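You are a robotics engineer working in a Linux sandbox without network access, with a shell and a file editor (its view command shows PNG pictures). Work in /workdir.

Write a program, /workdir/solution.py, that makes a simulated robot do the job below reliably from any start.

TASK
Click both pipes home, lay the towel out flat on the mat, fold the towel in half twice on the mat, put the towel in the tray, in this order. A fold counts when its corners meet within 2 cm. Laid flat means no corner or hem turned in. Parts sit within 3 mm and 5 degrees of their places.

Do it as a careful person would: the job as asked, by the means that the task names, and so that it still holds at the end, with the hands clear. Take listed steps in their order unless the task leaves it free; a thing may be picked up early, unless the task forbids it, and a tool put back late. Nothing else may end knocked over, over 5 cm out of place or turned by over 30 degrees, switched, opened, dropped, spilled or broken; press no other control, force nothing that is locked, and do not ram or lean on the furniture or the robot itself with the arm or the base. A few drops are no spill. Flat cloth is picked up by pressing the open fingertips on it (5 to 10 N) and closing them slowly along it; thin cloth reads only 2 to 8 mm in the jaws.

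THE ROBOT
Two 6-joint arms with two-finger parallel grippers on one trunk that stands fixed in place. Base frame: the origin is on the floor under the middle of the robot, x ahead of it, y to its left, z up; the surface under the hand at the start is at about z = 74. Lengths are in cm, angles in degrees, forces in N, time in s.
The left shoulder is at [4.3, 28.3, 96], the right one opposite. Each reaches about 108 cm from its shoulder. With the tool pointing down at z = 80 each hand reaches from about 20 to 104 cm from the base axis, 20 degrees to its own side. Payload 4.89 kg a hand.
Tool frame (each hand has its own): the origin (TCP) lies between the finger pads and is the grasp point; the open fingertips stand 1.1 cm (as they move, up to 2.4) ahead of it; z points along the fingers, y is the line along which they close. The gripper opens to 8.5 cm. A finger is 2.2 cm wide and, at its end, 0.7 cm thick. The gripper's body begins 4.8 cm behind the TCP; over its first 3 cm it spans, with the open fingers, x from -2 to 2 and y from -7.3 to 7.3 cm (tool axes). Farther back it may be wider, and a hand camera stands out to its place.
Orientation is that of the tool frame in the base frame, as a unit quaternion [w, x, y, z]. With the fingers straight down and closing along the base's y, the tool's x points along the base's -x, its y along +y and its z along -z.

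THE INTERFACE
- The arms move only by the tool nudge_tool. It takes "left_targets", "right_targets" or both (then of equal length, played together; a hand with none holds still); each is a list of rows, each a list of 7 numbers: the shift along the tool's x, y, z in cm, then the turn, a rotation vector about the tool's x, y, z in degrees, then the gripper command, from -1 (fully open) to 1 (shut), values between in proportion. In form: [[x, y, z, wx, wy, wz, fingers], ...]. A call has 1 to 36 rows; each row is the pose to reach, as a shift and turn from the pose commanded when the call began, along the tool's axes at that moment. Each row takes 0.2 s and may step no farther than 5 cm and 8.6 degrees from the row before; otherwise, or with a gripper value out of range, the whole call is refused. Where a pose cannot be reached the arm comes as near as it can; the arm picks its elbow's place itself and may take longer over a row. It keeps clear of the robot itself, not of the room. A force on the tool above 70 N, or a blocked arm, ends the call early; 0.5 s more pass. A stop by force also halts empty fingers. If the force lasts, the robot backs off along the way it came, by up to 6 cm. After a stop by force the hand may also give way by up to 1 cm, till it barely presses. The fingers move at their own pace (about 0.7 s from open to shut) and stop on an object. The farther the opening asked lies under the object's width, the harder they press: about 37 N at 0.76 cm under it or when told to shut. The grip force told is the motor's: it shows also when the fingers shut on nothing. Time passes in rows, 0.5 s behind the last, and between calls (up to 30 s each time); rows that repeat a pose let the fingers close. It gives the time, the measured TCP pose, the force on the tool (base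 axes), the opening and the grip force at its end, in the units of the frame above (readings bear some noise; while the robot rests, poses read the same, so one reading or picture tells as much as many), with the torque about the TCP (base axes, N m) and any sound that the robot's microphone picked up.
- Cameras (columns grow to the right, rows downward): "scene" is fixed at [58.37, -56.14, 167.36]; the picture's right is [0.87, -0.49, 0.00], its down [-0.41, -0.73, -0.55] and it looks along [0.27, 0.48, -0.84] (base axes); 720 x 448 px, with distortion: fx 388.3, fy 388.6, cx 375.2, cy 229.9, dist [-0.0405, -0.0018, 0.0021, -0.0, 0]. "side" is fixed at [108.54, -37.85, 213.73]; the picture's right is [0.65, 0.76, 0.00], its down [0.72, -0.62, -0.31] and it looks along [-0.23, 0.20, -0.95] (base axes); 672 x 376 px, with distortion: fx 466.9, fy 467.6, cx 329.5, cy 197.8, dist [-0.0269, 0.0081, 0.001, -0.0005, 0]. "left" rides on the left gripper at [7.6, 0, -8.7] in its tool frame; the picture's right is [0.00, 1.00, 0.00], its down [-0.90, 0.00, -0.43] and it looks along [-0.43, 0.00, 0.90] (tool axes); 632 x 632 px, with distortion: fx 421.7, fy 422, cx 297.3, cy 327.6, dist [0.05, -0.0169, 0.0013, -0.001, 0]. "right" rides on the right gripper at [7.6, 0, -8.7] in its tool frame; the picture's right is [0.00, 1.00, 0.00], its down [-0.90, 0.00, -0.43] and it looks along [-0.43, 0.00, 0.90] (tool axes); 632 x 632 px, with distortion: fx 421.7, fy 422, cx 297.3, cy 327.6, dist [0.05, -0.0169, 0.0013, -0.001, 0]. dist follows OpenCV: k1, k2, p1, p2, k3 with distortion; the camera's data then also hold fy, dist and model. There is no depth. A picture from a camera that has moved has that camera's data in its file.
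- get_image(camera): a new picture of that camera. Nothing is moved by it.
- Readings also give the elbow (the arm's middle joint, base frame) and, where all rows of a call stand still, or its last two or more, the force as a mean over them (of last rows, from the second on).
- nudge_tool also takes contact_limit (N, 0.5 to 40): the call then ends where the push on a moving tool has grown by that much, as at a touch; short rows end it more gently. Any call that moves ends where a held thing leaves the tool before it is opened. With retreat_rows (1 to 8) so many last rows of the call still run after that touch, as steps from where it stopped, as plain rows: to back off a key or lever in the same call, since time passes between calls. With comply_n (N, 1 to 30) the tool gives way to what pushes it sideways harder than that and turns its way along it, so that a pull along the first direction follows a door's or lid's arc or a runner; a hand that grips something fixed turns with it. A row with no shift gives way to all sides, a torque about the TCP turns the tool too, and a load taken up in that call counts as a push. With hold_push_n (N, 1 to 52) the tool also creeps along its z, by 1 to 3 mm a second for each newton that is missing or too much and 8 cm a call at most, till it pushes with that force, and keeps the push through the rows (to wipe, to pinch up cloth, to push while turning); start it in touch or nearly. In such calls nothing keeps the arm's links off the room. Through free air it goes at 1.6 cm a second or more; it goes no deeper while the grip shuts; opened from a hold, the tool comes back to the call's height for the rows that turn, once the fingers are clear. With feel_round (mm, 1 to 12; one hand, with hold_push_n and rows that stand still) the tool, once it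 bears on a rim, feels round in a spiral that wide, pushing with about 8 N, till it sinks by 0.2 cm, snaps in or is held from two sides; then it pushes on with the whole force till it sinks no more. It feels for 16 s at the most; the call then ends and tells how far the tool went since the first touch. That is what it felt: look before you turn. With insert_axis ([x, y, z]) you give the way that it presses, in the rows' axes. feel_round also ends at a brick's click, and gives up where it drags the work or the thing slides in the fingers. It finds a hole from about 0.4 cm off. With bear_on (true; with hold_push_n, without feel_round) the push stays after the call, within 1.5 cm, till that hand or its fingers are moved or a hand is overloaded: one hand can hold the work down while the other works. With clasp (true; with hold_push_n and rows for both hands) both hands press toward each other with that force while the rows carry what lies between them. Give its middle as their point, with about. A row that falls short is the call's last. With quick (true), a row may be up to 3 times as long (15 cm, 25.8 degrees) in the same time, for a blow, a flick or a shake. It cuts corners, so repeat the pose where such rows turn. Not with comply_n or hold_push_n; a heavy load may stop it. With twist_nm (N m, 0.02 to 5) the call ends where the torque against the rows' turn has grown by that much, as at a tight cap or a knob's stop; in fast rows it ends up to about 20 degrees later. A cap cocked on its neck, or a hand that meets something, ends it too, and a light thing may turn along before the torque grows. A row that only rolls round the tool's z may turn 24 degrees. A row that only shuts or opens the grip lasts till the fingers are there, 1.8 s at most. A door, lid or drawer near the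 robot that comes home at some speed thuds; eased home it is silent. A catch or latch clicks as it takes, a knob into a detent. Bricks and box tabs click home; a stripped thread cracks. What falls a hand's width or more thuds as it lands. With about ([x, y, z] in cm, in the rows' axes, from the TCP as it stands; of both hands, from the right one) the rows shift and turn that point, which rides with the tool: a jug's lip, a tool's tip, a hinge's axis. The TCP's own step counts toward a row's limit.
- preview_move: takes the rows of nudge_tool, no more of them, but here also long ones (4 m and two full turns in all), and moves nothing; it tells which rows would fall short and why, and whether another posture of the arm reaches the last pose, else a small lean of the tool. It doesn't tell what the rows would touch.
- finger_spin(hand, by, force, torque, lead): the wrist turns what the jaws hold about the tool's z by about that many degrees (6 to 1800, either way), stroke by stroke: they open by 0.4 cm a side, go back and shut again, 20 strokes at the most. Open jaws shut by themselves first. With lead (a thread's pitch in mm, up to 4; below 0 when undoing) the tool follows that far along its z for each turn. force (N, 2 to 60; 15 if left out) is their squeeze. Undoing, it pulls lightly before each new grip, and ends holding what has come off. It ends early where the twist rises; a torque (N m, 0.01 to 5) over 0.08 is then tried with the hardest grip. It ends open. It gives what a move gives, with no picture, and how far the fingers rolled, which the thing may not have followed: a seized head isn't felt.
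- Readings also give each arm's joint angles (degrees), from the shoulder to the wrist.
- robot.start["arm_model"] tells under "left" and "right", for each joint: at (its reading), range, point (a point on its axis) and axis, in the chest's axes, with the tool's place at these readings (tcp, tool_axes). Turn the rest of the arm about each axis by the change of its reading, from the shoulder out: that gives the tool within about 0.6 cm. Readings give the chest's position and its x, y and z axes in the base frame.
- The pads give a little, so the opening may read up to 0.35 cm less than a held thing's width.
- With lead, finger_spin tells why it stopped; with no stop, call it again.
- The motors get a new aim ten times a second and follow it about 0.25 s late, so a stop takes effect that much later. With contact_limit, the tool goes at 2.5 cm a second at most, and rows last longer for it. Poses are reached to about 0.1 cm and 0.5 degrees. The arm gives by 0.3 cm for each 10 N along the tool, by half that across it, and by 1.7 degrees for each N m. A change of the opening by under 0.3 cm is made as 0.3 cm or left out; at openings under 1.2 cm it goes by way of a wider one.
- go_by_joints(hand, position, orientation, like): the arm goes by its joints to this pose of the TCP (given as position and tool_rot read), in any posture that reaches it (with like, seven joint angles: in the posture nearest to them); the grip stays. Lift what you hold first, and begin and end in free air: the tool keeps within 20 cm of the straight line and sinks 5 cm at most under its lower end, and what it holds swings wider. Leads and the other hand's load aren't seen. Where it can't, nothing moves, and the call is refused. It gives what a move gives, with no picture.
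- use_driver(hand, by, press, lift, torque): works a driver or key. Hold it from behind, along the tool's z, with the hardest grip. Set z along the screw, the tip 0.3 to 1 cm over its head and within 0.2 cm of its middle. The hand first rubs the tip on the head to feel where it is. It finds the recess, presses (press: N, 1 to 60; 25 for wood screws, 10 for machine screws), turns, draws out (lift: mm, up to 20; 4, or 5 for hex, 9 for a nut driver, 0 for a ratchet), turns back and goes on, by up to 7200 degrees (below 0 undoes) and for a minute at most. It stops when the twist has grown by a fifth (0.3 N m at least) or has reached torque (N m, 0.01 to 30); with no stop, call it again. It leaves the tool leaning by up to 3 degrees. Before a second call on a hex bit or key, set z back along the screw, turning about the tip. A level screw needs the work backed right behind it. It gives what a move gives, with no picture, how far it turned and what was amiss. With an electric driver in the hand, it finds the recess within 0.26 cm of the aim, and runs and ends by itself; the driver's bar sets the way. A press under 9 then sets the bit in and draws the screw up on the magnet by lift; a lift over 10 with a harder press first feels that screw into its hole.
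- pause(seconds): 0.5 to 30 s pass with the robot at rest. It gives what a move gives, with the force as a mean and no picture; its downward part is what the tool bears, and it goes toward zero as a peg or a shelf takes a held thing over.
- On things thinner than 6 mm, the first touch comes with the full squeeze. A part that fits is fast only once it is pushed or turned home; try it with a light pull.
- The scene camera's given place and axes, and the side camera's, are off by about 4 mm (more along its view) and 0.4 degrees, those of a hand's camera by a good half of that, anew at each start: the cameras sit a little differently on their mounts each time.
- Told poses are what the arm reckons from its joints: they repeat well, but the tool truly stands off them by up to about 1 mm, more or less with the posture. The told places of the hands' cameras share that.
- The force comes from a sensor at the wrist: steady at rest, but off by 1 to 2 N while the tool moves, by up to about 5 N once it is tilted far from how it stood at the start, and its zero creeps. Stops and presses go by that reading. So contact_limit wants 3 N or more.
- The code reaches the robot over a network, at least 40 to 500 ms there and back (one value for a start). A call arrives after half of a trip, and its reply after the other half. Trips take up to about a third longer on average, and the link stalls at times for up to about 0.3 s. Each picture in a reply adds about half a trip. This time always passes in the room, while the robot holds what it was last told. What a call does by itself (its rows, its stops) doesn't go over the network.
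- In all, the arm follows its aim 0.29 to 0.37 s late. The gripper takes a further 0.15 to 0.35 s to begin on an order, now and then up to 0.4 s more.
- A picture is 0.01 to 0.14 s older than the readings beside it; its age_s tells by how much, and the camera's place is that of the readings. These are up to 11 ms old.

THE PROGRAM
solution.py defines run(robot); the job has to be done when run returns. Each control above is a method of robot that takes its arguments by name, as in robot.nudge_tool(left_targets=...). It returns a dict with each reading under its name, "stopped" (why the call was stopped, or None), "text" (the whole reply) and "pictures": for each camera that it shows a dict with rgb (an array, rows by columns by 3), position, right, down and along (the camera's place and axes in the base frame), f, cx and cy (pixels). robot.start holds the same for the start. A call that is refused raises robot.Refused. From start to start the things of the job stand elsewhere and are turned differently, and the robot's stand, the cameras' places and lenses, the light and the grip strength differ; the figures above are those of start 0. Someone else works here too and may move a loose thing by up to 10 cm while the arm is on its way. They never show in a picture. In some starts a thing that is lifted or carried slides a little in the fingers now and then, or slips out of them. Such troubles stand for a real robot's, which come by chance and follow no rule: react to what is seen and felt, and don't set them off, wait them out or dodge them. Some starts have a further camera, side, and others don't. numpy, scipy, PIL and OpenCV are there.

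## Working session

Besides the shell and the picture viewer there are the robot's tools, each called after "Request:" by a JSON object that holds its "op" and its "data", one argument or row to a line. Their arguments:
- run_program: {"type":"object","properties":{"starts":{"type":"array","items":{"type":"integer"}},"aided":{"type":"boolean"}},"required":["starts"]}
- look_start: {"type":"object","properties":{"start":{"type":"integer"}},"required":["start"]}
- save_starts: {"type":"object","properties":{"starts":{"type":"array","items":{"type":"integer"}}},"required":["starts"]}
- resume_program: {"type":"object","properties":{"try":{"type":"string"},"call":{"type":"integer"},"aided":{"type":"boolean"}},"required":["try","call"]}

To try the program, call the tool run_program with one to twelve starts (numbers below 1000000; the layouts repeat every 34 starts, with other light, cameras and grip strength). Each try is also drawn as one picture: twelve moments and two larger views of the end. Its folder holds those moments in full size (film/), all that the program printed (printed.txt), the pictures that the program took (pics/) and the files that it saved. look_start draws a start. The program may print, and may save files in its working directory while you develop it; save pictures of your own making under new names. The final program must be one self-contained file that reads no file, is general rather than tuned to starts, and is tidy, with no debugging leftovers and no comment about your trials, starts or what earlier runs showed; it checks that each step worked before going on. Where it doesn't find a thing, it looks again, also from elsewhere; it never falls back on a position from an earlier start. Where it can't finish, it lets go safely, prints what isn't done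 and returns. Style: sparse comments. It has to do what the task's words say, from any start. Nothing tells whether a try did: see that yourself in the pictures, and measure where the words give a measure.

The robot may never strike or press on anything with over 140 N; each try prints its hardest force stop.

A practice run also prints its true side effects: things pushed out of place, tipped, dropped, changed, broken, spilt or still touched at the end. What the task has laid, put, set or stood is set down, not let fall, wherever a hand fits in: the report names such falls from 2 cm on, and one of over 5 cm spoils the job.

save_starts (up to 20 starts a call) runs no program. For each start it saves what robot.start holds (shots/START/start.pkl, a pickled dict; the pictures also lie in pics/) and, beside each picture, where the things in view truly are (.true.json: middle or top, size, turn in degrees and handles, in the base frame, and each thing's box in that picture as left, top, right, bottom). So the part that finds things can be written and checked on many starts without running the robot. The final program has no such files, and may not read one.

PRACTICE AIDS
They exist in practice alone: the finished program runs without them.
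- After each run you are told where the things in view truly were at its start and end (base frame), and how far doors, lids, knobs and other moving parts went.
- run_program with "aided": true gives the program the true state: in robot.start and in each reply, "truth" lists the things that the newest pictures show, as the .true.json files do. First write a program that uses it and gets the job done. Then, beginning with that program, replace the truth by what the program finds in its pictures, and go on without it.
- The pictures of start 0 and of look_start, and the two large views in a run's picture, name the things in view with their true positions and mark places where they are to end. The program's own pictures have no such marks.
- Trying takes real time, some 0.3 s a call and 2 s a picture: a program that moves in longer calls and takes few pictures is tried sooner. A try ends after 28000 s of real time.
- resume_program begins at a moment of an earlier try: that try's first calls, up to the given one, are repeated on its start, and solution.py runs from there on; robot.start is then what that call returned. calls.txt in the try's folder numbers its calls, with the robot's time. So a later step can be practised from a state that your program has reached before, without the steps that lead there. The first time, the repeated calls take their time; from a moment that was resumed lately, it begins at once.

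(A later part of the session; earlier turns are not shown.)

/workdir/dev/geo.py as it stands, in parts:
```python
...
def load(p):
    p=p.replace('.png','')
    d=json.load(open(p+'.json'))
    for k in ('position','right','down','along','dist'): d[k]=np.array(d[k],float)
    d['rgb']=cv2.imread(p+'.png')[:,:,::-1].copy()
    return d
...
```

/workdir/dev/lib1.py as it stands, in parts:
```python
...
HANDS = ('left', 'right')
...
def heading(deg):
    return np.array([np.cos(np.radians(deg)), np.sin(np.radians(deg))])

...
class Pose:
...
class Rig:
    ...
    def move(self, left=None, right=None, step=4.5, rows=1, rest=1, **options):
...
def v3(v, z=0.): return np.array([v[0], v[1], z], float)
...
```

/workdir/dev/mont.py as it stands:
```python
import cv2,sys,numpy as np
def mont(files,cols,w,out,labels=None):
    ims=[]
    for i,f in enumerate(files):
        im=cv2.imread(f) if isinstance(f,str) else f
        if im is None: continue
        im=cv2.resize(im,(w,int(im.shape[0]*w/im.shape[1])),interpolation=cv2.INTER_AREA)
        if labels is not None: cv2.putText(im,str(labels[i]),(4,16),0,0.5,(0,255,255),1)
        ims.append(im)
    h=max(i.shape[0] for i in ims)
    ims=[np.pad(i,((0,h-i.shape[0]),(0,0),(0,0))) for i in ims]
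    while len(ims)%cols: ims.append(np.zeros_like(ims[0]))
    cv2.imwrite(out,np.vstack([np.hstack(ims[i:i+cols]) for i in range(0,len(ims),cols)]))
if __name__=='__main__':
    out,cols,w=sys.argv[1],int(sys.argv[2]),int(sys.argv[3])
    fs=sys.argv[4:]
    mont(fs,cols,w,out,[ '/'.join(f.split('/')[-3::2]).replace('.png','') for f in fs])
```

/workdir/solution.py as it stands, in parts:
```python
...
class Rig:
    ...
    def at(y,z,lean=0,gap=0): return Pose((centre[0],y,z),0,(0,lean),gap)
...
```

Request:
{"op": "resume_program", "data": {
  "try": "015_start0",
  "call": 52,
  "aided": true
}}

```text
start 0: the program ran to its end; ended at 114 s after 19 calls; force stops 0; side effects: none; picture: runs/016_start0/film.png
truly, at the start (base frame, cm): overflow pipe middle [94.2, -23.0, 76.6], turned 177.0 degrees; overflow pipe middle [93.8, -30.0, 76.6], turned 177.0 degrees; towel middle [77.6, 34.7, 75.7], its own corners [[74.4, 43.0, 74.1], [81.9, 38.4, 74.1], [79.9, 20.9, 74.5], [66.4, 36.3, 74.2]], 32% lying open; mat top [79.0, 1.7, 74.3], turned -90.0 degrees; wet tray top [73.1, -32.8, 74.4], turned -90.0 degrees; tray middle [76.0, -32.8, 75.4], turned -90.0 degrees; pipe holder middle [94.0, -26.5, 74.8], turned -93.0 degrees
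truly, at the end (base frame, cm): overflow pipe middle [94.2, -23.0, 76.6], turned 177.0 degrees; overflow pipe middle [93.8, -30.0, 76.6], turned 177.0 degrees; towel middle [70.0, -2.2, 76.0], its own corners [[75.2, 4.3, 76.1], [75.3, 0.9, 74.4], [73.5, -7.8, 74.4], [71.6, 7.0, 75.4]], 23% lying open; mat top [79.0, 1.7, 74.3], turned -90.0 degrees; wet tray top [73.1, -32.8, 74.4], turned -90.0 degrees; tray middle [76.0, -32.8, 75.4], turned -90.0 degrees; pipe holder middle [94.0, -26.5, 74.8], turned -93.0 degrees
 t 83.9 | l [74.03, 2.0, 108.02] F[-0.5, -0.5, -0.5] w8.52 | r [64.01, -36.02, 97.95] F[0.6, -0.1, 0.2] w8.52 
      TOWEL [[77.2, 16.8, 75.5], [76.9, -12.2, 74.8], [77.2, -13.2, 74.4], [75.4, 14.8, 74.8]] top 75.5 open 0.53
   miss right [-0.06 -0.09 -0.37]
pinched right at z 74.19 w0 1.01 t 99.2 | l [63.88, 37.97, 98.09] F[-0.1, -0.7, -0.3] w8.52 | r [69.94, 1.33, 75.5] F[1.2, -0.3, -0.3] w1.01 
      TOWEL [[77.3, 14.9, 75.6], [76.8, -10.3, 74.8], [77.0, -11.5, 74.4], [75.5, 12.9, 74.8]] top 77.4 open 0.46
 t 102.7 | l [63.88, 37.99, 98.09] F[0.0, -0.5, -0.7] w8.52 | r [69.93, 8.05, 88.97] F[0.8, -0.9, 0.1] w1.01 
      TOWEL [[75.7, 8.4, 74.8], [76.3, 6.0, 77.4], [71.0, -4.5, 74.4], [74.9, 8.8, 75.4]] top 90.3 open 0.19
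 t 106.5 | l [63.88, 37.97, 98.09] F[0.0, -0.4, -0.5] w8.52 | r [69.83, -9.99, 75.86] F[1.8, -0.2, 0.9] w1.01 
      TOWEL [[75.3, 4.1, 76.3], [75.3, 0.8, 74.4], [73.5, -7.8, 74.4], [71.6, 7.0, 75.4]] top 79.4 open 0.23
 t 108.3 | l [63.88, 37.98, 98.09] F[-0.4, -0.5, -0.8] w8.52 | r [69.84, -9.98, 75.86] F[1.8, -0.5, 0.8] w1.99 
      TOWEL [[75.2, 4.3, 76.1], [75.3, 0.9, 74.4], [73.5, -7.8, 74.4], [71.6, 7.0, 75.4]] top 79.3 open 0.23
 t 110.5 | l [63.88, 37.98, 98.09] F[0.0, -0.6, -0.6] w8.52 | r [69.8, -12.98, 84.04] F[1.4, -0.4, 0.3] w1.99 
      TOWEL [[75.2, 4.3, 76.1], [75.3, 0.9, 74.4], [73.5, -7.8, 74.4], [71.6, 7.0, 75.4]] top 79.3 open 0.23
   miss left [-0.28 -0.02  0.14]
survey t 113.7 | l [67.72, -2.02, 108.14] F[0.3, 0.1, -0.4] w8.52 | r [64.03, -35.92, 97.99] F[0.8, 0.2, -0.4] w8.52 
      TOWEL [[75.2, 4.3, 76.1], [75.3, 0.9, 74.4], [73.5, -7.8, 74.4], [71.6, 7.0, 75.4]] top 79.3 open 0.23
```

```bash
cd /workdir; ls runs/016_start0/pics/*.png; python3 dev/mont.py dev/m.png 4 450 runs/016_start0/pics/*.png
```

```text
runs/016_start0/pics/069_left.png
runs/016_start0/pics/075_right.png
runs/016_start0/pics/079_right.png
runs/016_start0/pics/081_right.png
runs/016_start0/pics/082_scene.png
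runs/016_start0/pics/083_side.png
runs/016_start0/pics/085_right.png
runs/016_start0/pics/088_right.png
runs/016_start0/pics/091_left.png
```

View /workdir/dev/m.png

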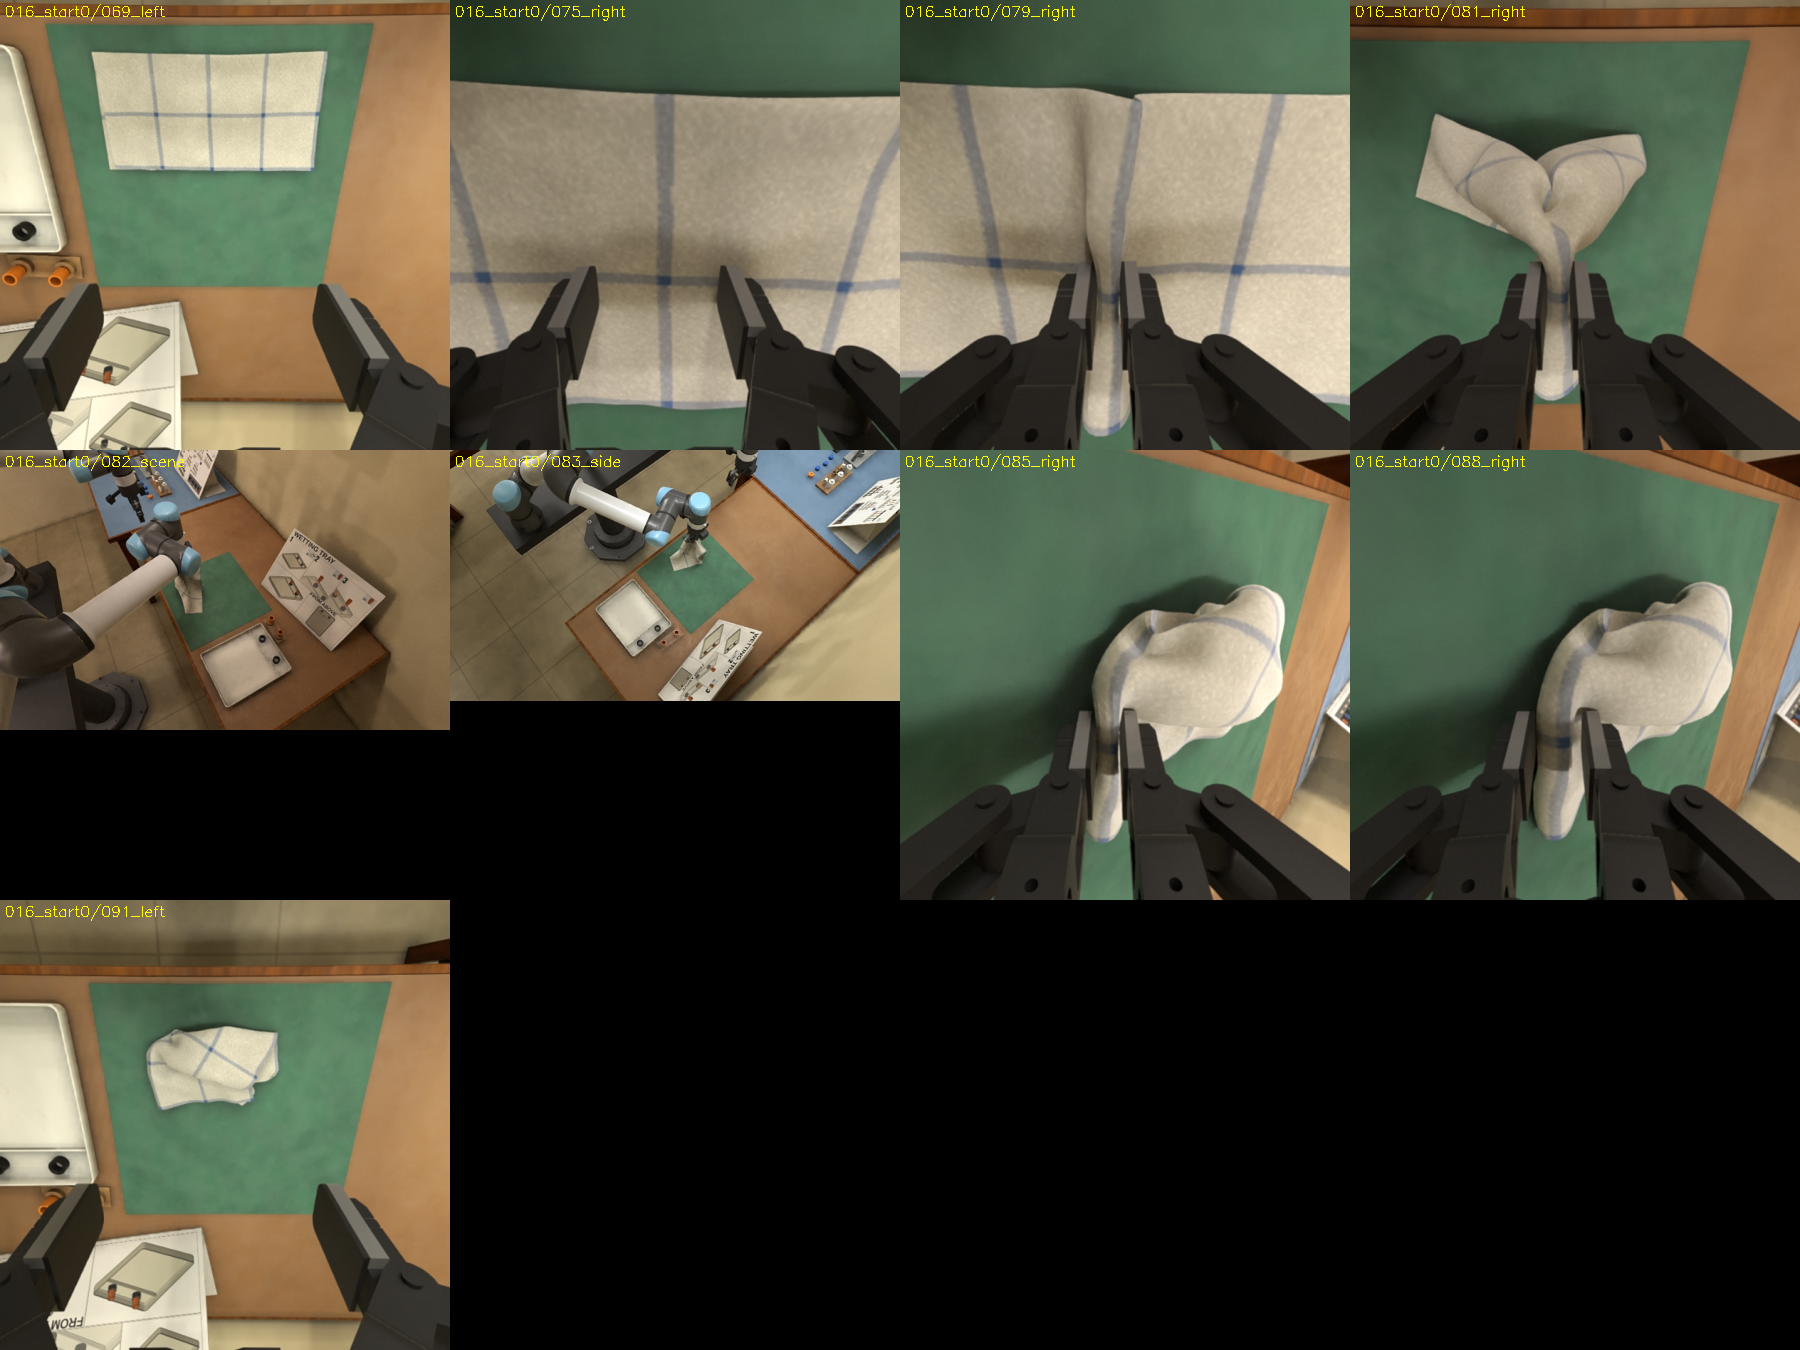

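```bash
cd /workdir; cat > dev/e14.py <<'EOF'
def prev(rig, ways):
    t={}
    for h,ps in ways.items():
        o,A=rig.pose[h].tcp,rig.pose[h].axes
        t[h+'_targets']=[[*(A.T@(p.tcp-o)).tolist(),*Rotation.from_matrix(A.T@p.axes).as_rotvec(degrees=True).tolist(),0.] for p in ps]
    return rig.robot.preview_move(**t)['text'].replace('\n',' // ')[:260]
def pair(c,z,ang,sep,pitch,lean=0):
    v=heading(90+ang); u=heading(ang)
    return {h:Pose(v3(np.array(c)+s*v*sep/2,z),ang-90*s,-s*v*pitch+u*lean,2) for h,s in zip(HANDS,(1,-1))}
def run(robot):
    rig = Rig(robot)
    w=pair((75,2),100,0,40,10); rig.move(w['left'],w['right'])
    for sep,pitch in ((25,0),(25,15),(10.5,20),(10.5,30),(10.5,40)):
        for ang in (-90,-60,-45,0,45,60,90):
            for c,z,lean in (((79,1.7),75,0),):
                ws=[pair(c,95,ang/2,sep+15,pitch),pair(c,90,ang,sep+10,pitch),pair(c,z,ang,sep,pitch,lean)]
                print(sep,pitch,ang,prev(rig,{h:[w[h] for w in ws] for h in HANDS}))
EOF
cat dev/lib1.py dev/e14.py > solution.py
```

```text
(no output)
```

Request:
{"op": "run_program", "data": {
  "starts": [0],
  "aided": true
}}

```text
start 0: the program ran to its end; ended at 6 s after 36 calls; force stops 0; side effects: none; picture: runs/017_start0/film.png
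truly, at the start (base frame, cm): overflow pipe middle [94.2, -23.0, 76.6], turned 177.0 degrees; overflow pipe middle [93.8, -30.0, 76.6], turned 177.0 degrees; towel middle [77.6, 34.7, 75.7], its own corners [[74.4, 43.0, 74.1], [81.9, 38.4, 74.1], [79.9, 20.9, 74.5], [66.4, 36.3, 74.2]], 32% lying open; mat top [79.0, 1.7, 74.3], turned -90.0 degrees; wet tray top [73.1, -32.8, 74.4], turned -90.0 degrees; tray middle [76.0, -32.8, 75.4], turned -90.0 degrees; pipe holder middle [94.0, -26.5, 74.8], turned -93.0 degrees
truly, at the end (base frame, cm): overflow pipe middle [94.2, -23.0, 76.6], turned 177.0 degrees; overflow pipe middle [93.8, -30.0, 76.6], turned 177.0 degrees; towel middle [77.6, 34.7, 75.7], its own corners [[74.4, 43.0, 74.1], [81.9, 38.4, 74.1], [79.9, 20.9, 74.5], [66.4, 36.3, 74.2]], 32% lying open; mat top [79.0, 1.7, 74.3], turned -90.0 degrees; wet tray top [73.1, -32.8, 74.4], turned -90.0 degrees; tray middle [76.0, -32.8, 75.4], turned -90.0 degrees; pipe holder middle [94.0, -26.5, 74.8], turned -93.0 degrees; leaflet middle [114.5, -23.3, 87.3], turned -81.0 degrees
the shoulder); short by 7.6 cm and 27.0 degrees; no clear posture reaches the last pose from here; it does with the tool turned by [-5.0, -28.0, 11.0] degrees about the base axes)
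10.5 30 -45 left hand would fall short: row 2, 3 (row 2: joint 3 at its end (1 is at the shoulder); short by 3.0 cm and 10.0 degrees; another posture of the arm reaches the last pose)
10.5 30 0 every row is in reach
10.5 30 45 right hand would fall short: row 2, 3 (row 2: joint 3 at its end (1 is at the shoulder); short by 3.8 cm and 12.0 degrees; another posture of the arm reaches the last pose)
10.5 30 60 right hand would fall short: row 2, 3 (row 2: joint 3 at its end (1 is at the shoulder); short by 8.4 cm and 30.0 degrees; no clear posture reaches the last pose from here; it does with the tool turned by [23.0, -13.0, -15.0] degrees about the base axes)
10.5 30 90 right hand would fall short: row 1, 2, 3 (row 1: joint 3 at its end (1 is at the shoulder); short by 5.0 cm and 13.0 degrees; no clear posture reaches the last pose from here)
10.5 40 -90 left hand would fall short: row 1, 2, 3 (row 1: joint 3 at its end (1 is at the shoulder); short by 5.4 cm and 16.0 degrees; no clear posture reaches the last pose from here)
10.5 40 -60 left hand would fall short: row 2, 3 (row 2: joint 3 at its end (1 is at the shoulder); short by 8.8 cm and 31.0 degrees; no clear posture reaches the last pose from here; it does with the tool turned by [-3.0, -26.0, 14.0] degrees about the base axes)
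10.5 40 -45 left hand would fall short: row 2, 3 (row 2: joint 3 at its end (1 is at the shoulder); short by 4.3 cm and 13.0 degrees; no clear posture reaches the last pose from here; it does with the tool turned by [2.0, -13.0, 7.0] degrees about the base axes)
10.5 40 0 every row is in reach
10.5 40 45 right hand would fall short: row 2, 3 (row 2: joint 3 at its end (1 is at the shoulder); short by 4.9 cm and 15.0 degrees; no clear posture reaches the last pose from here; it does with the tool turned by [16.0, -16.0, -19.0] degrees about the base axes)
10.5 40 60 right hand would fall short: row 1, 2, 3 (row 1: joint 3 at its end (1 is at the shoulder); short by 0.7 cm and 2.0 degrees; no clear posture reaches the last pose from here; it does with the tool turned by [3.0, -26.0, -14.0] degrees about the base axes)
10.5 40 90 right hand would fall short: row 1, 2, 3 (row 1: joint 3 at its end (1 is at the shoulder); short by 5.8 cm and 17.0 degrees; no clear posture reaches the last pose from here)
```

```bash
cd /workdir; cut -c1-210 runs/017_start0/printed.txt; python3 - <<'EOF'
import pickle
s=pickle.load(open('shots/0/start.pkl','rb'))
import pprint; pprint.pprint(s['arm_model'],width=200,compact=True)
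EOF
```

```text
25 0 -90 left hand would fall short: row 1, 2, 3 (row 1: joint 3 at its end (1 is at the shoulder); short by 2.6 cm and 6.0 degrees; no clear posture reaches the last pose from here; it does with the tool turne
25 0 -60 left hand would fall short: row 2, 3 (row 2: joint 3 at its end (1 is at the shoulder); short by 5.7 cm and 16.0 degrees; another posture of the arm reaches the last pose)
25 0 -45 every row is in reach
25 0 0 every row is in reach
25 0 45 right hand would fall short: row 2 (row 2: joint 3 at its end (1 is at the shoulder); short by 1.1 cm and 3.0 degrees; another posture of the arm reaches the last pose)
25 0 60 right hand would fall short: row 2, 3 (row 2: joint 3 at its end (1 is at the shoulder); short by 8.1 cm and 22.0 degrees; another posture of the arm reaches the last pose)
25 0 90 right hand would fall short: row 1, 2, 3 (row 1: joint 3 at its end (1 is at the shoulder); short by 3.8 cm and 9.0 degrees; no clear posture reaches the last pose from here; it does with the tool turne
25 15 -90 left hand would fall short: row 1, 2, 3 (row 1: joint 3 at its end (1 is at the shoulder); short by 5.4 cm and 12.0 degrees; no clear posture reaches the last pose from here)
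25 15 -60 left hand would fall short: row 2, 3 (row 2: joint 3 at its end (1 is at the shoulder); short by 10.6 cm and 28.0 degrees; no clear posture reaches the last pose from here; it does with the tool turne
25 15 -45 left hand would fall short: row 2, 3 (row 2: joint 3 at its end (1 is at the shoulder); short by 4.1 cm and 10.0 degrees; another posture of the arm reaches the last pose)
25 15 0 every row is in reach
25 15 45 right hand would fall short: row 2, 3 (row 2: joint 3 at its end (1 is at the shoulder); short by 5.2 cm and 13.0 degrees; another posture of the arm reaches the last pose)
25 15 60 right hand would fall short: row 2, 3 (row 2: joint 3 at its end (1 is at the shoulder); short by 11.6 cm and 31.0 degrees; no clear posture reaches the last pose from here; it does with the tool turne
25 15 90 right hand would fall short: row 1, 2, 3 (row 1: joint 3 at its end (1 is at the shoulder); short by 6.1 cm and 14.0 degrees; no clear posture reaches the last pose from here)
10.5 20 -90 left hand would fall short: row 1, 2, 3 (row 1: joint 3 at its end (1 is at the shoulder); short by 3.1 cm and 8.0 degrees; no clear posture reaches the last pose from here; it does with the tool tu
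10.5 20 -60 left hand would fall short: row 2, 3 (row 2: joint 3 at its end (1 is at the shoulder); short by 6.1 cm and 22.0 degrees; another posture of the arm reaches the last pose)
10.5 20 -45 left hand would fall short: row 2 (row 2: joint 3 at its end (1 is at the shoulder); short by 1.0 cm and 3.0 degrees; another posture of the arm reaches the last pose)
10.5 20 0 every row is in reach
10.5 20 45 right hand would fall short: row 2, 3 (row 2: joint 3 at its end (1 is at the shoulder); short by 2.2 cm and 7.0 degrees; another posture of the arm reaches the last pose)
10.5 20 60 right hand would fall short: row 2, 3 (row 2: joint 3 at its end (1 is at the shoulder); short by 7.2 cm and 26.0 degrees; no clear posture reaches the last pose from here; it does with the tool turn
10.5 20 90 right hand would fall short: row 1, 2, 3 (row 1: joint 3 at its end (1 is at the shoulder); short by 3.8 cm and 10.0 degrees; no clear posture reaches the last pose from here; it does with the tool t
10.5 30 -90 left hand would fall short: row 1, 2, 3 (row 1: joint 3 at its end (1 is at the shoulder); short by 4.4 cm and 11.0 degrees; no clear posture reaches the last pose from here)
10.5 30 -60 left hand would fall short: row 2, 3 (row 2: joint 3 at its end (1 is at the shoulder); short by 7.6 cm and 27.0 degrees; no clear posture reaches the last pose from here; it does with the tool turn
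10.5 30 -45 left hand would fall short: row 2, 3 (row 2: joint 3 at its end (1 is at the shoulder); short by 3.0 cm and 10.0 degrees; another posture of the arm reaches the last pose)
10.5 30 0 every row is in reach
10.5 30 45 right hand would fall short: row 2, 3 (row 2: joint 3 at its end (1 is at the shoulder); short by 3.8 cm and 12.0 degrees; another posture of the arm reaches the last pose)
10.5 30 60 right hand would fall short: row 2, 3 (row 2: joint 3 at its end (1 is at the shoulder); short by 8.4 cm and 30.0 degrees; no clear posture reaches the last pose from here; it does with the tool turn
10.5 30 90 right hand would fall short: row 1, 2, 3 (row 1: joint 3 at its end (1 is at the shoulder); short by 5.0 cm and 13.0 degrees; no clear posture reaches the last pose from here)
10.5 40 -90 left hand would fall short: row 1, 2, 3 (row 1: joint 3 at its end (1 is at the shoulder); short by 5.4 cm and 16.0 degrees; no clear posture reaches the last pose from here)
10.5 40 -60 left hand would fall short: row 2, 3 (row 2: joint 3 at its end (1 is at the shoulder); short by 8.8 cm and 31.0 degrees; no clear posture reaches the last pose from here; it does with the tool turn
10.5 40 -45 left hand would fall short: row 2, 3 (row 2: joint 3 at its end (1 is at the shoulder); short by 4.3 cm and 13.0 degrees; no clear posture reaches the last pose from here; it does with the tool turn
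10.5 40 0 every row is in reach
10.5 40 45 right hand would fall short: row 2, 3 (row 2: joint 3 at its end (1 is at the shoulder); short by 4.9 cm and 15.0 degrees; no clear posture reaches the last pose from here; it does with the tool turn
10.5 40 60 right hand would fall short: row 1, 2, 3 (row 1: joint 3 at its end (1 is at the shoulder); short by 0.7 cm and 2.0 degrees; no clear posture reaches the last pose from here; it does with the tool tu
10.5 40 90 right hand would fall short: row 1, 2, 3 (row 1: joint 3 at its end (1 is at the shoulder); short by 5.8 cm and 17.0 degrees; no clear posture reaches the last pose from here)
{'left': {'at': [6.86, 25.18, 0.0, 80.56, 105.75, 89.98, 6.91],
          'axis': [[0.0, 0.0, -1.0], [0.1195, 0.9928, 0.0], [0.0, 0.0, 0.0], [0.1195, 0.9928, 0.0], [-0.1195, -0.9928, 0.0], [0.9928, -0.1195, 0.0001], [0.0, 0.0003, 1.0]],
          'point': [[6.0, 42.0, 0.0], [4.35, 28.3, 0.0], [4.35, 28.3, 0.0], [23.87, 39.14, 38.46], [61.33, 34.64, 27.82], [59.81, 22.03, 27.82], [69.74, 20.83, 17.82]],
          'range': [[-170.0, 170.0], [-95.0, 112.0], [0.0, 0.0], [2.0, 164.0], [-66.0, 273.0], [-170.0, 170.0], [-175.0, 175.0]],
          'slides': [False, False, False, False, False, False, False],
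          'tcp': [69.74, 20.83, 3.62],
          'tool_axes': [[-1.0, -0.0009, 0.0], [-0.0009, 1.0, -0.0003], [0.0, -0.0003, -1.0]]},
 'right': {'at': [0.62, 9.38, 0.0, 98.05, 107.52, 89.99, 0.7],
           'axis': [[0.0, 0.0, 1.0], [-0.0108, 0.9999, 0.0], [0.0, 0.0, 0.0], [-0.0108, 0.9999, 0.0], [0.0108, -0.9999, 0.0], [-0.9999, -0.0108, -0.0015], [0.0015, 0.0002, -1.0]],
           'point': [[6.0, -42.0, 0.0], [5.85, -28.2, 0.0], [5.85, -28.2, 0.0], [12.92, -41.23, 41.93], [50.32, -40.82, 30.19], [50.18, -28.12, 30.19], [60.2, -28.01, 20.2]],
           'range': [[-170.0, 170.0], [-95.0, 112.0], [0.0, 0.0], [2.0, 164.0], [-66.0, 273.0], [-170.0, 170.0], [-175.0, 175.0]],
           'slides': [False, False, False, False, False, False, False],
           'tcp': [60.22, -28.01, 6.0],
           'tool_axes': [[-1.0, 0.0015, -0.0015], [0.0015, 1.0, 0.0002], [0.0015, 0.0002, -1.0]]}}
```

```bash
cd /workdir; cat > dev/lib2.py <<'EOF'
import time
import cv2
import numpy as np
from scipy.spatial.transform import Rotation

HANDS = ('left', 'right')
SIDE = {'left': 1, 'right': -1}
UP = np.array([0., 0., 1.])
TIP = 2.4

def unit(v):
    v = np.asarray(v, float)
    return v / np.linalg.norm(v)

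def heading(deg):
    return np.array([np.cos(np.radians(deg)), np.sin(np.radians(deg))])

def angle_of(v):
    return np.degrees(np.arctan2(v[1], v[0]))

def wrap(deg, period=360):
    return (deg + period / 2) % period - period / 2

def at_height(xy, z):
    return np.array([xy[0], xy[1], z], float)

def tilt(lean):
    """The turn that makes downward fingers point `lean` degrees along a level direction."""
    return Rotation.from_rotvec([lean[1], -lean[0], 0], degrees=True)

class Pose:
    def __init__(self, tip, turn, gap):
        self.tip, self.turn, self.gap = np.array(tip, float), turn, float(gap)

    @staticmethod
    def down(tip, yaw=0., pitch=0., gap=8.5):
        return Pose(tip, Rotation.from_euler('yz', [180 - pitch, yaw], degrees=True), gap)

    @staticmethod
    def read(reply, hand):
        w, x, y, z = reply[hand + '_tool_rot']
        turn = Rotation.from_quat([x, y, z, w])
        return Pose(reply[hand + '_position'] + turn.apply([0, 0, TIP]), turn, reply[hand + '_width'])

    def but(self, shift=(0, 0, 0), lean=(0, 0), tip=None, gap=None):
        return Pose((self.tip if tip is None else np.array(tip, float)) + shift, tilt(lean) * self.turn,
                    self.gap if gap is None else gap)

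    def towards(self, other, t):
        turn = Rotation.from_rotvec((other.turn * self.turn.inv()).as_rotvec() * t) * self.turn
        return Pose(self.tip + (other.tip - self.tip) * t, turn, self.gap + (other.gap - self.gap) * t)

    @property
    def axes(self):
        return self.turn.as_matrix()

    @property
    def tcp(self):
        return self.tip - TIP * self.axes[:, 2]

BASE = {'left': np.array([6., 42., 96.]), 'right': np.array([6., -42., 96.])}

def spare_reach(hand, pose):
    along = pose.axes[:, 2]
    wrist = pose.tcp - 24.2 * along - BASE[hand]
    span = np.hypot(wrist[0], wrist[1])
    offset = 13.4 if hand == 'left' else -13.4
    radial = np.append(heading(angle_of(wrist) + np.degrees(np.arcsin(offset / span))), 0)
    across = np.cross(UP, radial)
    link = unit(np.cross(along, across))
    return 81.7 - np.linalg.norm(wrist + offset * across - 10 * link)

def in_reach(hand, pose, margin=1.5):
    outward = unit(pose.tip[:2] - BASE[hand][:2])
    for extra in np.arange(0, 50, 2.):
        leaned = pose.but(lean=extra * outward)
        if spare_reach(hand, leaned) >= margin:
            break
    return leaned

class Rig:
    def __init__(self, robot):
        self.robot, self.reply = robot, robot.start
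        self.pose = {h: Pose.read(robot.start, h) for h in HANDS}
        for h in HANDS:
            if self.pose[h].gap < 1.2: self.pose[h].gap = 0.
        self.heard = []

    def actual(self, hand):
        return Pose.read(self.reply, hand)

    def width(self, hand):
        return self.reply[hand + '_width']

    def force(self, hand):
        return np.array(self.reply.get(hand + '_mean force', self.reply[hand + '_wrist_force']))

    def adopt(self, hand):
        self.pose[hand] = self.actual(hand).but(gap=self.pose[hand].gap)

    def play(self, rows, **options):
        count = len(next(iter(rows.values())))
        for first in range(0, count, 36):
            part = {h: poses[first:first + 36] for h, poses in rows.items()}
            targets = {}
            for h, poses in part.items():
                origin, back = self.pose[h].tcp, self.pose[h].turn.inv()
                targets[h + '_targets'] = [
                    [*back.apply(p.tcp - origin).tolist(), *(back * p.turn).as_rotvec(degrees=True).tolist(),
                     float(np.clip(1 - p.gap / 4.25, -1, 1))] for p in poses]
            self.reply = self.robot.nudge_tool(**targets, **options)
            if self.reply.get('heard'):
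                self.heard.append(self.reply['heard'])
            arrived = not self.reply['stopped']
            for h, poses in part.items():
                self.pose[h] = poses[-1]
                miss = np.linalg.norm(self.actual(h).tip - poses[-1].tip)
                if not arrived or 'hold_push_n' in options or miss > .3:
                    if 'hold_push_n' not in options and arrived: print('   miss', h, np.round(self.actual(h).tip - poses[-1].tip, 2))
                    self.adopt(h)
                    arrived = arrived and (miss < 1.5 or 'hold_push_n' in options)
            if not arrived:
                if 'as much as was asked' not in str(self.reply['stopped']): print('   NOT ARRIVED', self.reply['stopped'], self.reply['text'][:300])
                return False
        return True

    def move(self, *goals, step=4.5, rows=1, rest=1, **options):
        last = {h: self.pose[h] for h in goals[0]}
        out = {h: [] for h in last}
        for goal in goals:
            n = rows
            for h, p in goal.items():
                turn = np.degrees((p.turn * last[h].turn.inv()).magnitude())
                n = max(n, np.linalg.norm(p.tip - last[h].tip) / step, turn / 7.5)
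                if spare_reach(h, p) < .8: print('   REACH', h, np.round(p.tip, 1), round(spare_reach(h, p), 1))
            n = int(np.ceil(n - 1e-6))
            for h, p in goal.items():
                out[h] += [last[h].towards(p, (i + 1) / n) for i in range(n)]
            last = goal
        return self.play({h: poses + poses[-1:] * rest for h, poses in out.items()}, **options)

    def go(self, hand, *way, **options):
        return self.move(*[{hand: p} for p in way], **options)

    def look(self, camera):
        self.shot = self.robot.get_image(camera=camera)
        return self.shot['pictures'][camera]

    def show(s, tag=''):
        l = s.reply
        t = [x for x in l.get('truth', []) if x['name'] == 'towel']
        print(tag, 't', l['clock'], *[f"| {h[0]} {np.round(s.actual(h).tip,2).tolist()} F{l[h+'_wrist_force']} w{l[h+'_width']}" for h in HANDS], l.get('heard') or '')
        if t:
            C = np.array(t[0]['own_corners'])
            D = [round(float(np.linalg.norm(C[i] - C[j])), 1) for i, j in ((0,1),(1,2),(2,3),(3,0),(0,2),(1,3))]
            print('      TOWEL', t[0]['own_corners'], 'top', t[0]['top_z'], 'open', t[0]['lies_open'], 'D', D)
        return np.array(t[0]['own_corners']) if t else None

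def each(poses, **changes):
    return {h: p.but(**changes) for h, p in poses.items()}

def pair(centre, z, angle, span, pitch=0., lean=0., gap=0.):
    pitch = pitch if isinstance(pitch, dict) else {h: pitch for h in HANDS}
    return {h: Pose.down(at_height(np.array(centre) + SIDE[h] * heading(angle + 90) * span / 2, z), angle - 90 * SIDE[h], pitch[h], gap)
            .but(lean=lean * heading(angle)) for h in HANDS}

PARK = {'left': Pose.down((64, 38, 98)), 'right': Pose.down((64, -36, 98))}
def survey(rig, h='left', at=(76, 2)):
    o = 'right' if h == 'left' else 'left'
    up = {k: in_reach(k, rig.pose[k].but(shift=(0, 0, 6))) for k in HANDS}
    rig.move(up, {h: in_reach(h, Pose.down((at[0] - 2, at[1], 108))), o: PARK[o]})
    p = rig.look(h); rig.reply['truth'] = rig.shot['truth']; return rig.show('survey')

def pinch(rig, plan, push=7, look=False, lift=1.0, step=.3):
    rig.move(each(plan, shift=(0, 0, 6)), each(plan, shift=(0, 0, 1.5)))
    rig.move(each(plan, shift=(0, 0, -1)), step=.5, rest=0, contact_limit=4)
    now = lambda: {h: rig.pose[h] for h in plan}
    down = np.mean([rig.pose[h].turn.inv().apply(-UP) for h in plan], 0).tolist()
    rig.move(now(), rows=3, rest=0, hold_push_n=push, insert_axis=down)
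    rig.show('pressed')
    if look: [rig.look(h) for h in plan]
    g = max(p.gap for p in plan.values())
    gaps = list(np.arange(g - step, 1.35, -step)) + [0, 0, 0, 0]
    rig.play({h: [p.but(gap=x) for x in gaps] for h, p in now().items()}, hold_push_n=push, insert_axis=down)
    rig.move(each(now(), shift=(0, 0, lift + .35)), step=1)
    rig.show('pinched')
    if look: [rig.look(h) for h in plan]
EOF
cat > dev/e15.py <<'EOF'
def run(robot):
    rig = Rig(robot)
    span=np.linalg.norm(rig.pose['left'].tip-rig.pose['right'].tip)
    c=np.array([76,1.7]); A=-45; u=heading(A)
    def go(*ws,**k): rig.move(*ws,**k); return rig.show()
    go(pair((80,1.7),90,A/2,span,0,10),pair(c+10*u,90,A,span,0,25),step=2,rest=2)
    go(pair(c+7*u,86.5,A,span,0,25),pair(c-4*u,77.5,A,span,0,35),pair(c-7*u,75.6,A,span,0,45),step=2)
    go(pair(c-7*u,75.6,A,span,0,45,1.5),rest=2)
    go(pair(c-10*u,78,A,span,0,45,1.5),pair(c-10*u,84,A,span,0,20,1.5))
    C=survey(rig)[:,:2]
    a=(C[0]+C[3])/2; b=(C[1]+C[2])/2
    v=unit(a-b); u=np.array([v[1],-v[0]])
    centre=(a+b)/2-u*6.9
    B=angle_of(v); print('B',B)
    pitch={'left':20,'right':5}
    rig.move(pair(centre,92,B/2,24,10,0,4))
    pinch(rig,pair(centre,74.5,B,10,pitch,0,4),look=True)
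    span=np.linalg.norm(rig.pose['left'].tip-rig.pose['right'].tip)
    go(each(rig.pose,shift=(0,0,4)),pair(centre,89,B,span,pitch,15),pair(c+(8,0),89,0,span,pitch,15),step=2,rest=2)
    rig.look('left');rig.look('right');rig.look('side')
    u=heading(0)
    go(pair(c+5*u,86,0,span,pitch,15),pair(c-5*u,77.8,0,span,pitch,35),pair(c-8*u,76,0,span,pitch,45),step=2)
    rig.look('left');rig.look('right')
    go(pair(c-8*u,76,0,span,pitch,45,2.2),rest=2)
    go(pair(c-11*u,78.5,0,span,pitch,45,2.2),pair(c-11*u,84,0,span+10,pitch,20,2.2))
    survey(rig)
EOF
cat dev/lib2.py dev/e15.py > solution.py; python3 -c "
import solution as s, numpy as np
print(s.Pose.down((0,0,0),0,20).axes.round(2)); print(s.Pose.down((0,0,0),-90,20).axes.round(2))"
```

```text
[[-0.94  0.    0.34]
 [ 0.    1.    0.  ]
 [-0.34  0.   -0.94]]
[[-0.    1.    0.  ]
 [ 0.94  0.   -0.34]
 [-0.34  0.   -0.94]]
```

Request:
{"op": "resume_program", "data": {
  "try": "015_start0",
  "call": 40,
  "aided": true
}}

```text
start 0: the program ran to its end; ended at 122 s after 27 calls; force stops 0; side effects: none; picture: runs/018_start0/film.png
truly, at the start (base frame, cm): overflow pipe middle [94.2, -23.0, 76.6], turned 177.0 degrees; overflow pipe middle [93.8, -30.0, 76.6], turned 177.0 degrees; towel middle [77.6, 34.7, 75.7], its own corners [[74.4, 43.0, 74.1], [81.9, 38.4, 74.1], [79.9, 20.9, 74.5], [66.4, 36.3, 74.2]], 32% lying open; mat top [79.0, 1.7, 74.3], turned -90.0 degrees; wet tray top [73.1, -32.8, 74.4], turned -90.0 degrees; tray middle [76.0, -32.8, 75.4], turned -90.0 degrees; pipe holder middle [94.0, -26.5, 74.8], turned -93.0 degrees
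truly, at the end (base frame, cm): overflow pipe middle [94.2, -23.0, 76.6], turned 177.0 degrees; overflow pipe middle [93.8, -30.0, 76.6], turned 177.0 degrees; towel middle [74.1, 1.0, 74.8], its own corners [[81.1, -6.5, 76.2], [80.0, -5.5, 74.4], [81.4, -6.0, 74.5], [79.8, -3.6, 75.9]], 27% lying open; mat top [79.0, 1.7, 74.3], turned -90.0 degrees; wet tray top [73.1, -32.8, 74.4], turned -90.0 degrees; tray middle [76.0, -32.8, 75.4], turned -90.0 degrees; pipe holder middle [94.0, -26.5, 74.8], turned -93.0 degrees
 [88.1, 9.3, 74.9]] top 76.0 open 0.5 D [28.7, 0.9, 28.9, 3.1, 29.6, 28.0]
 t 82.1 | l [77.41, 17.3, 84.02] F[-0.4, -0.3, -1.2] w1.51 | r [60.36, 0.13, 84.06] F[0.1, -0.3, -0.9] w1.51 
      TOWEL [[90.8, 7.8, 75.0], [70.4, -12.4, 74.6], [69.9, -13.2, 74.5], [88.1, 9.3, 74.9]] top 76.0 open 0.51 D [28.7, 0.9, 28.9, 3.1, 29.6, 28.0]
survey t 87.3 | l [74.08, 1.97, 108.04] F[0.2, 0.1, -0.6] w8.47 | r [64.04, -36.03, 98.06] F[0.8, 0.4, 0.1] w8.52 
      TOWEL [[90.8, 7.8, 75.0], [70.4, -12.4, 74.6], [69.9, -13.2, 74.5], [88.1, 9.3, 74.9]] top 76.0 open 0.51 D [28.7, 0.9, 28.9, 3.1, 29.6, 28.0]
B 47.88700926463326
pressed t 97.3 | l [70.96, 5.82, 74.67] F[-1.9, -0.3, 8.6] w4.01 | r [78.47, -0.88, 74.45] F[0.9, 1.0, 7.9] w4.01 
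      TOWEL [[90.9, 7.8, 75.7], [70.4, -12.4, 74.6], [69.9, -13.2, 74.5], [88.0, 9.2, 75.0]] top 76.0 open 0.52 D [28.8, 0.9, 28.8, 3.3, 29.7, 27.9]
   miss left [ 0.01  0.02 -0.36]
   miss right [-0.08 -0.05 -0.35]
pinched t 105.6 | l [70.94, 5.81, 75.82] F[-1.0, -0.5, -0.8] w0.6 | r [78.42, -0.88, 75.65] F[0.8, -0.6, -0.1] w0.36 
      TOWEL [[89.3, 7.2, 75.9], [71.7, -11.4, 74.6], [71.2, -12.2, 74.5], [86.5, 8.4, 75.0]] top 77.1 open 0.46 D [25.6, 0.9, 25.7, 3.2, 26.6, 24.7]
 t 109.8 | l [83.96, 6.72, 89.01] F[-0.6, -1.5, -0.9] w0.31 | r [84.02, -3.4, 89.0] F[0.8, 0.1, -0.4] w0.36 
      TOWEL [[86.5, -6.9, 76.1], [83.2, -5.4, 76.0], [83.9, -6.2, 75.4], [85.7, -4.4, 76.2]] top 90.3 open 0.07 D [3.6, 1.2, 2.7, 2.6, 2.8, 2.7]
 t 113.6 | l [67.96, 6.76, 76.0] F[0.0, -1.2, -0.8] w0.31 | r [68.01, -3.31, 76.0] F[1.6, -0.5, -0.4] w0.36 
      TOWEL [[81.2, -6.4, 76.3], [80.0, -5.5, 74.4], [81.3, -6.0, 74.5], [79.8, -3.6, 76.0]] top 77.0 open 0.26 D [2.4, 1.4, 3.2, 3.1, 1.8, 2.5]
 t 115.8 | l [67.96, 6.75, 75.99] F[-0.2, -1.5, -1.3] w2.21 | r [68.02, -3.3, 76.01] F[1.5, -0.5, -0.7] w2.16 
      TOWEL [[81.1, -6.5, 76.3], [80.0, -5.5, 74.4], [81.4, -6.0, 74.5], [79.8, -3.6, 75.9]] top 76.4 open 0.27 D [2.4, 1.5, 3.2, 3.2, 1.9, 2.4]
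 t 117.8 | l [65.02, 11.73, 84.07] F[-0.5, -1.0, -0.7] w2.21 | r [64.95, -8.27, 83.95] F[1.0, -0.3, -0.7] w2.16 
      TOWEL [[81.1, -6.5, 76.2], [80.0, -5.5, 74.4], [81.4, -6.0, 74.5], [79.8, -3.6, 75.9]] top 76.4 open 0.27 D [2.3, 1.5, 3.2, 3.2, 1.8, 2.4]
survey t 121.8 | l [73.96, 1.87, 107.96] F[-0.7, -0.3, -0.3] w8.52 | r [63.8, -35.96, 97.94] F[0.5, 0.2, 0.3] w8.47 
      TOWEL [[81.1, -6.5, 76.2], [80.0, -5.5, 74.4], [81.4, -6.0, 74.5], [79.8, -3.6, 75.9]] top 76.4 open 0.27 D [2.3, 1.5, 3.2, 3.2, 1.8, 2.4]
```

```bash
cd /workdir; head -12 runs/018_start0/printed.txt; python3 dev/mont.py dev/m.png 4 450 runs/018_start0/pics/*.png
```

```text
 t 74.8 | l [91.64, 3.21, 89.96] F[-1.1, -0.7, -0.7] w0.19 | r [74.53, -13.93, 90.07] F[0.4, -0.6, -0.6] w0.24 
      TOWEL [[95.4, 3.7, 77.1], [74.7, -16.3, 77.2], [72.2, -15.4, 76.6], [93.5, 3.2, 77.3]] top 91.3 open 0.13 D [28.8, 2.7, 28.3, 2.0, 30.1, 27.1]
 t 78.3 | l [79.53, 15.26, 75.62] F[-0.6, -1.6, -0.8] w0.19 | r [62.48, -1.92, 75.65] F[0.3, -0.4, -1.0] w0.24 
      TOWEL [[90.8, 7.9, 74.9], [70.4, -12.4, 74.6], [69.9, -13.2, 74.5], [88.0, 9.3, 74.9]] top 76.6 open 0.5 D [28.8, 0.9, 28.9, 3.1, 29.7, 27.9]
 t 80.1 | l [79.54, 15.26, 75.61] F[-0.5, -1.9, -1.2] w1.51 | r [62.47, -1.92, 75.64] F[0.5, -0.6, -0.8] w1.51 
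      TOWEL [[90.8, 7.8, 75.0], [70.4, -12.4, 74.6], [69.9, -13.2, 74.5], [88.1, 9.3, 74.9]] top 76.0 open 0.5 D [28.7, 0.9, 28.9, 3.1, 29.6, 28.0]
 t 82.1 | l [77.41, 17.3, 84.02] F[-0.4, -0.3, -1.2] w1.51 | r [60.36, 0.13, 84.06] F[0.1, -0.3, -0.9] w1.51 
      TOWEL [[90.8, 7.8, 75.0], [70.4, -12.4, 74.6], [69.9, -13.2, 74.5], [88.1, 9.3, 74.9]] top 76.0 open 0.51 D [28.7, 0.9, 28.9, 3.1, 29.6, 28.0]
survey t 87.3 | l [74.08, 1.97, 108.04] F[0.2, 0.1, -0.6] w8.47 | r [64.04, -36.03, 98.06] F[0.8, 0.4, 0.1] w8.52 
      TOWEL [[90.8, 7.8, 75.0], [70.4, -12.4, 74.6], [69.9, -13.2, 74.5], [88.1, 9.3, 74.9]] top 76.0 open 0.51 D [28.7, 0.9, 28.9, 3.1, 29.6, 28.0]
B 47.88700926463326
pressed t 97.3 | l [70.96, 5.82, 74.67] F[-1.9, -0.3, 8.6] w4.01 | r [78.47, -0.88, 74.45] F[0.9, 1.0, 7.9] w4.01 
```

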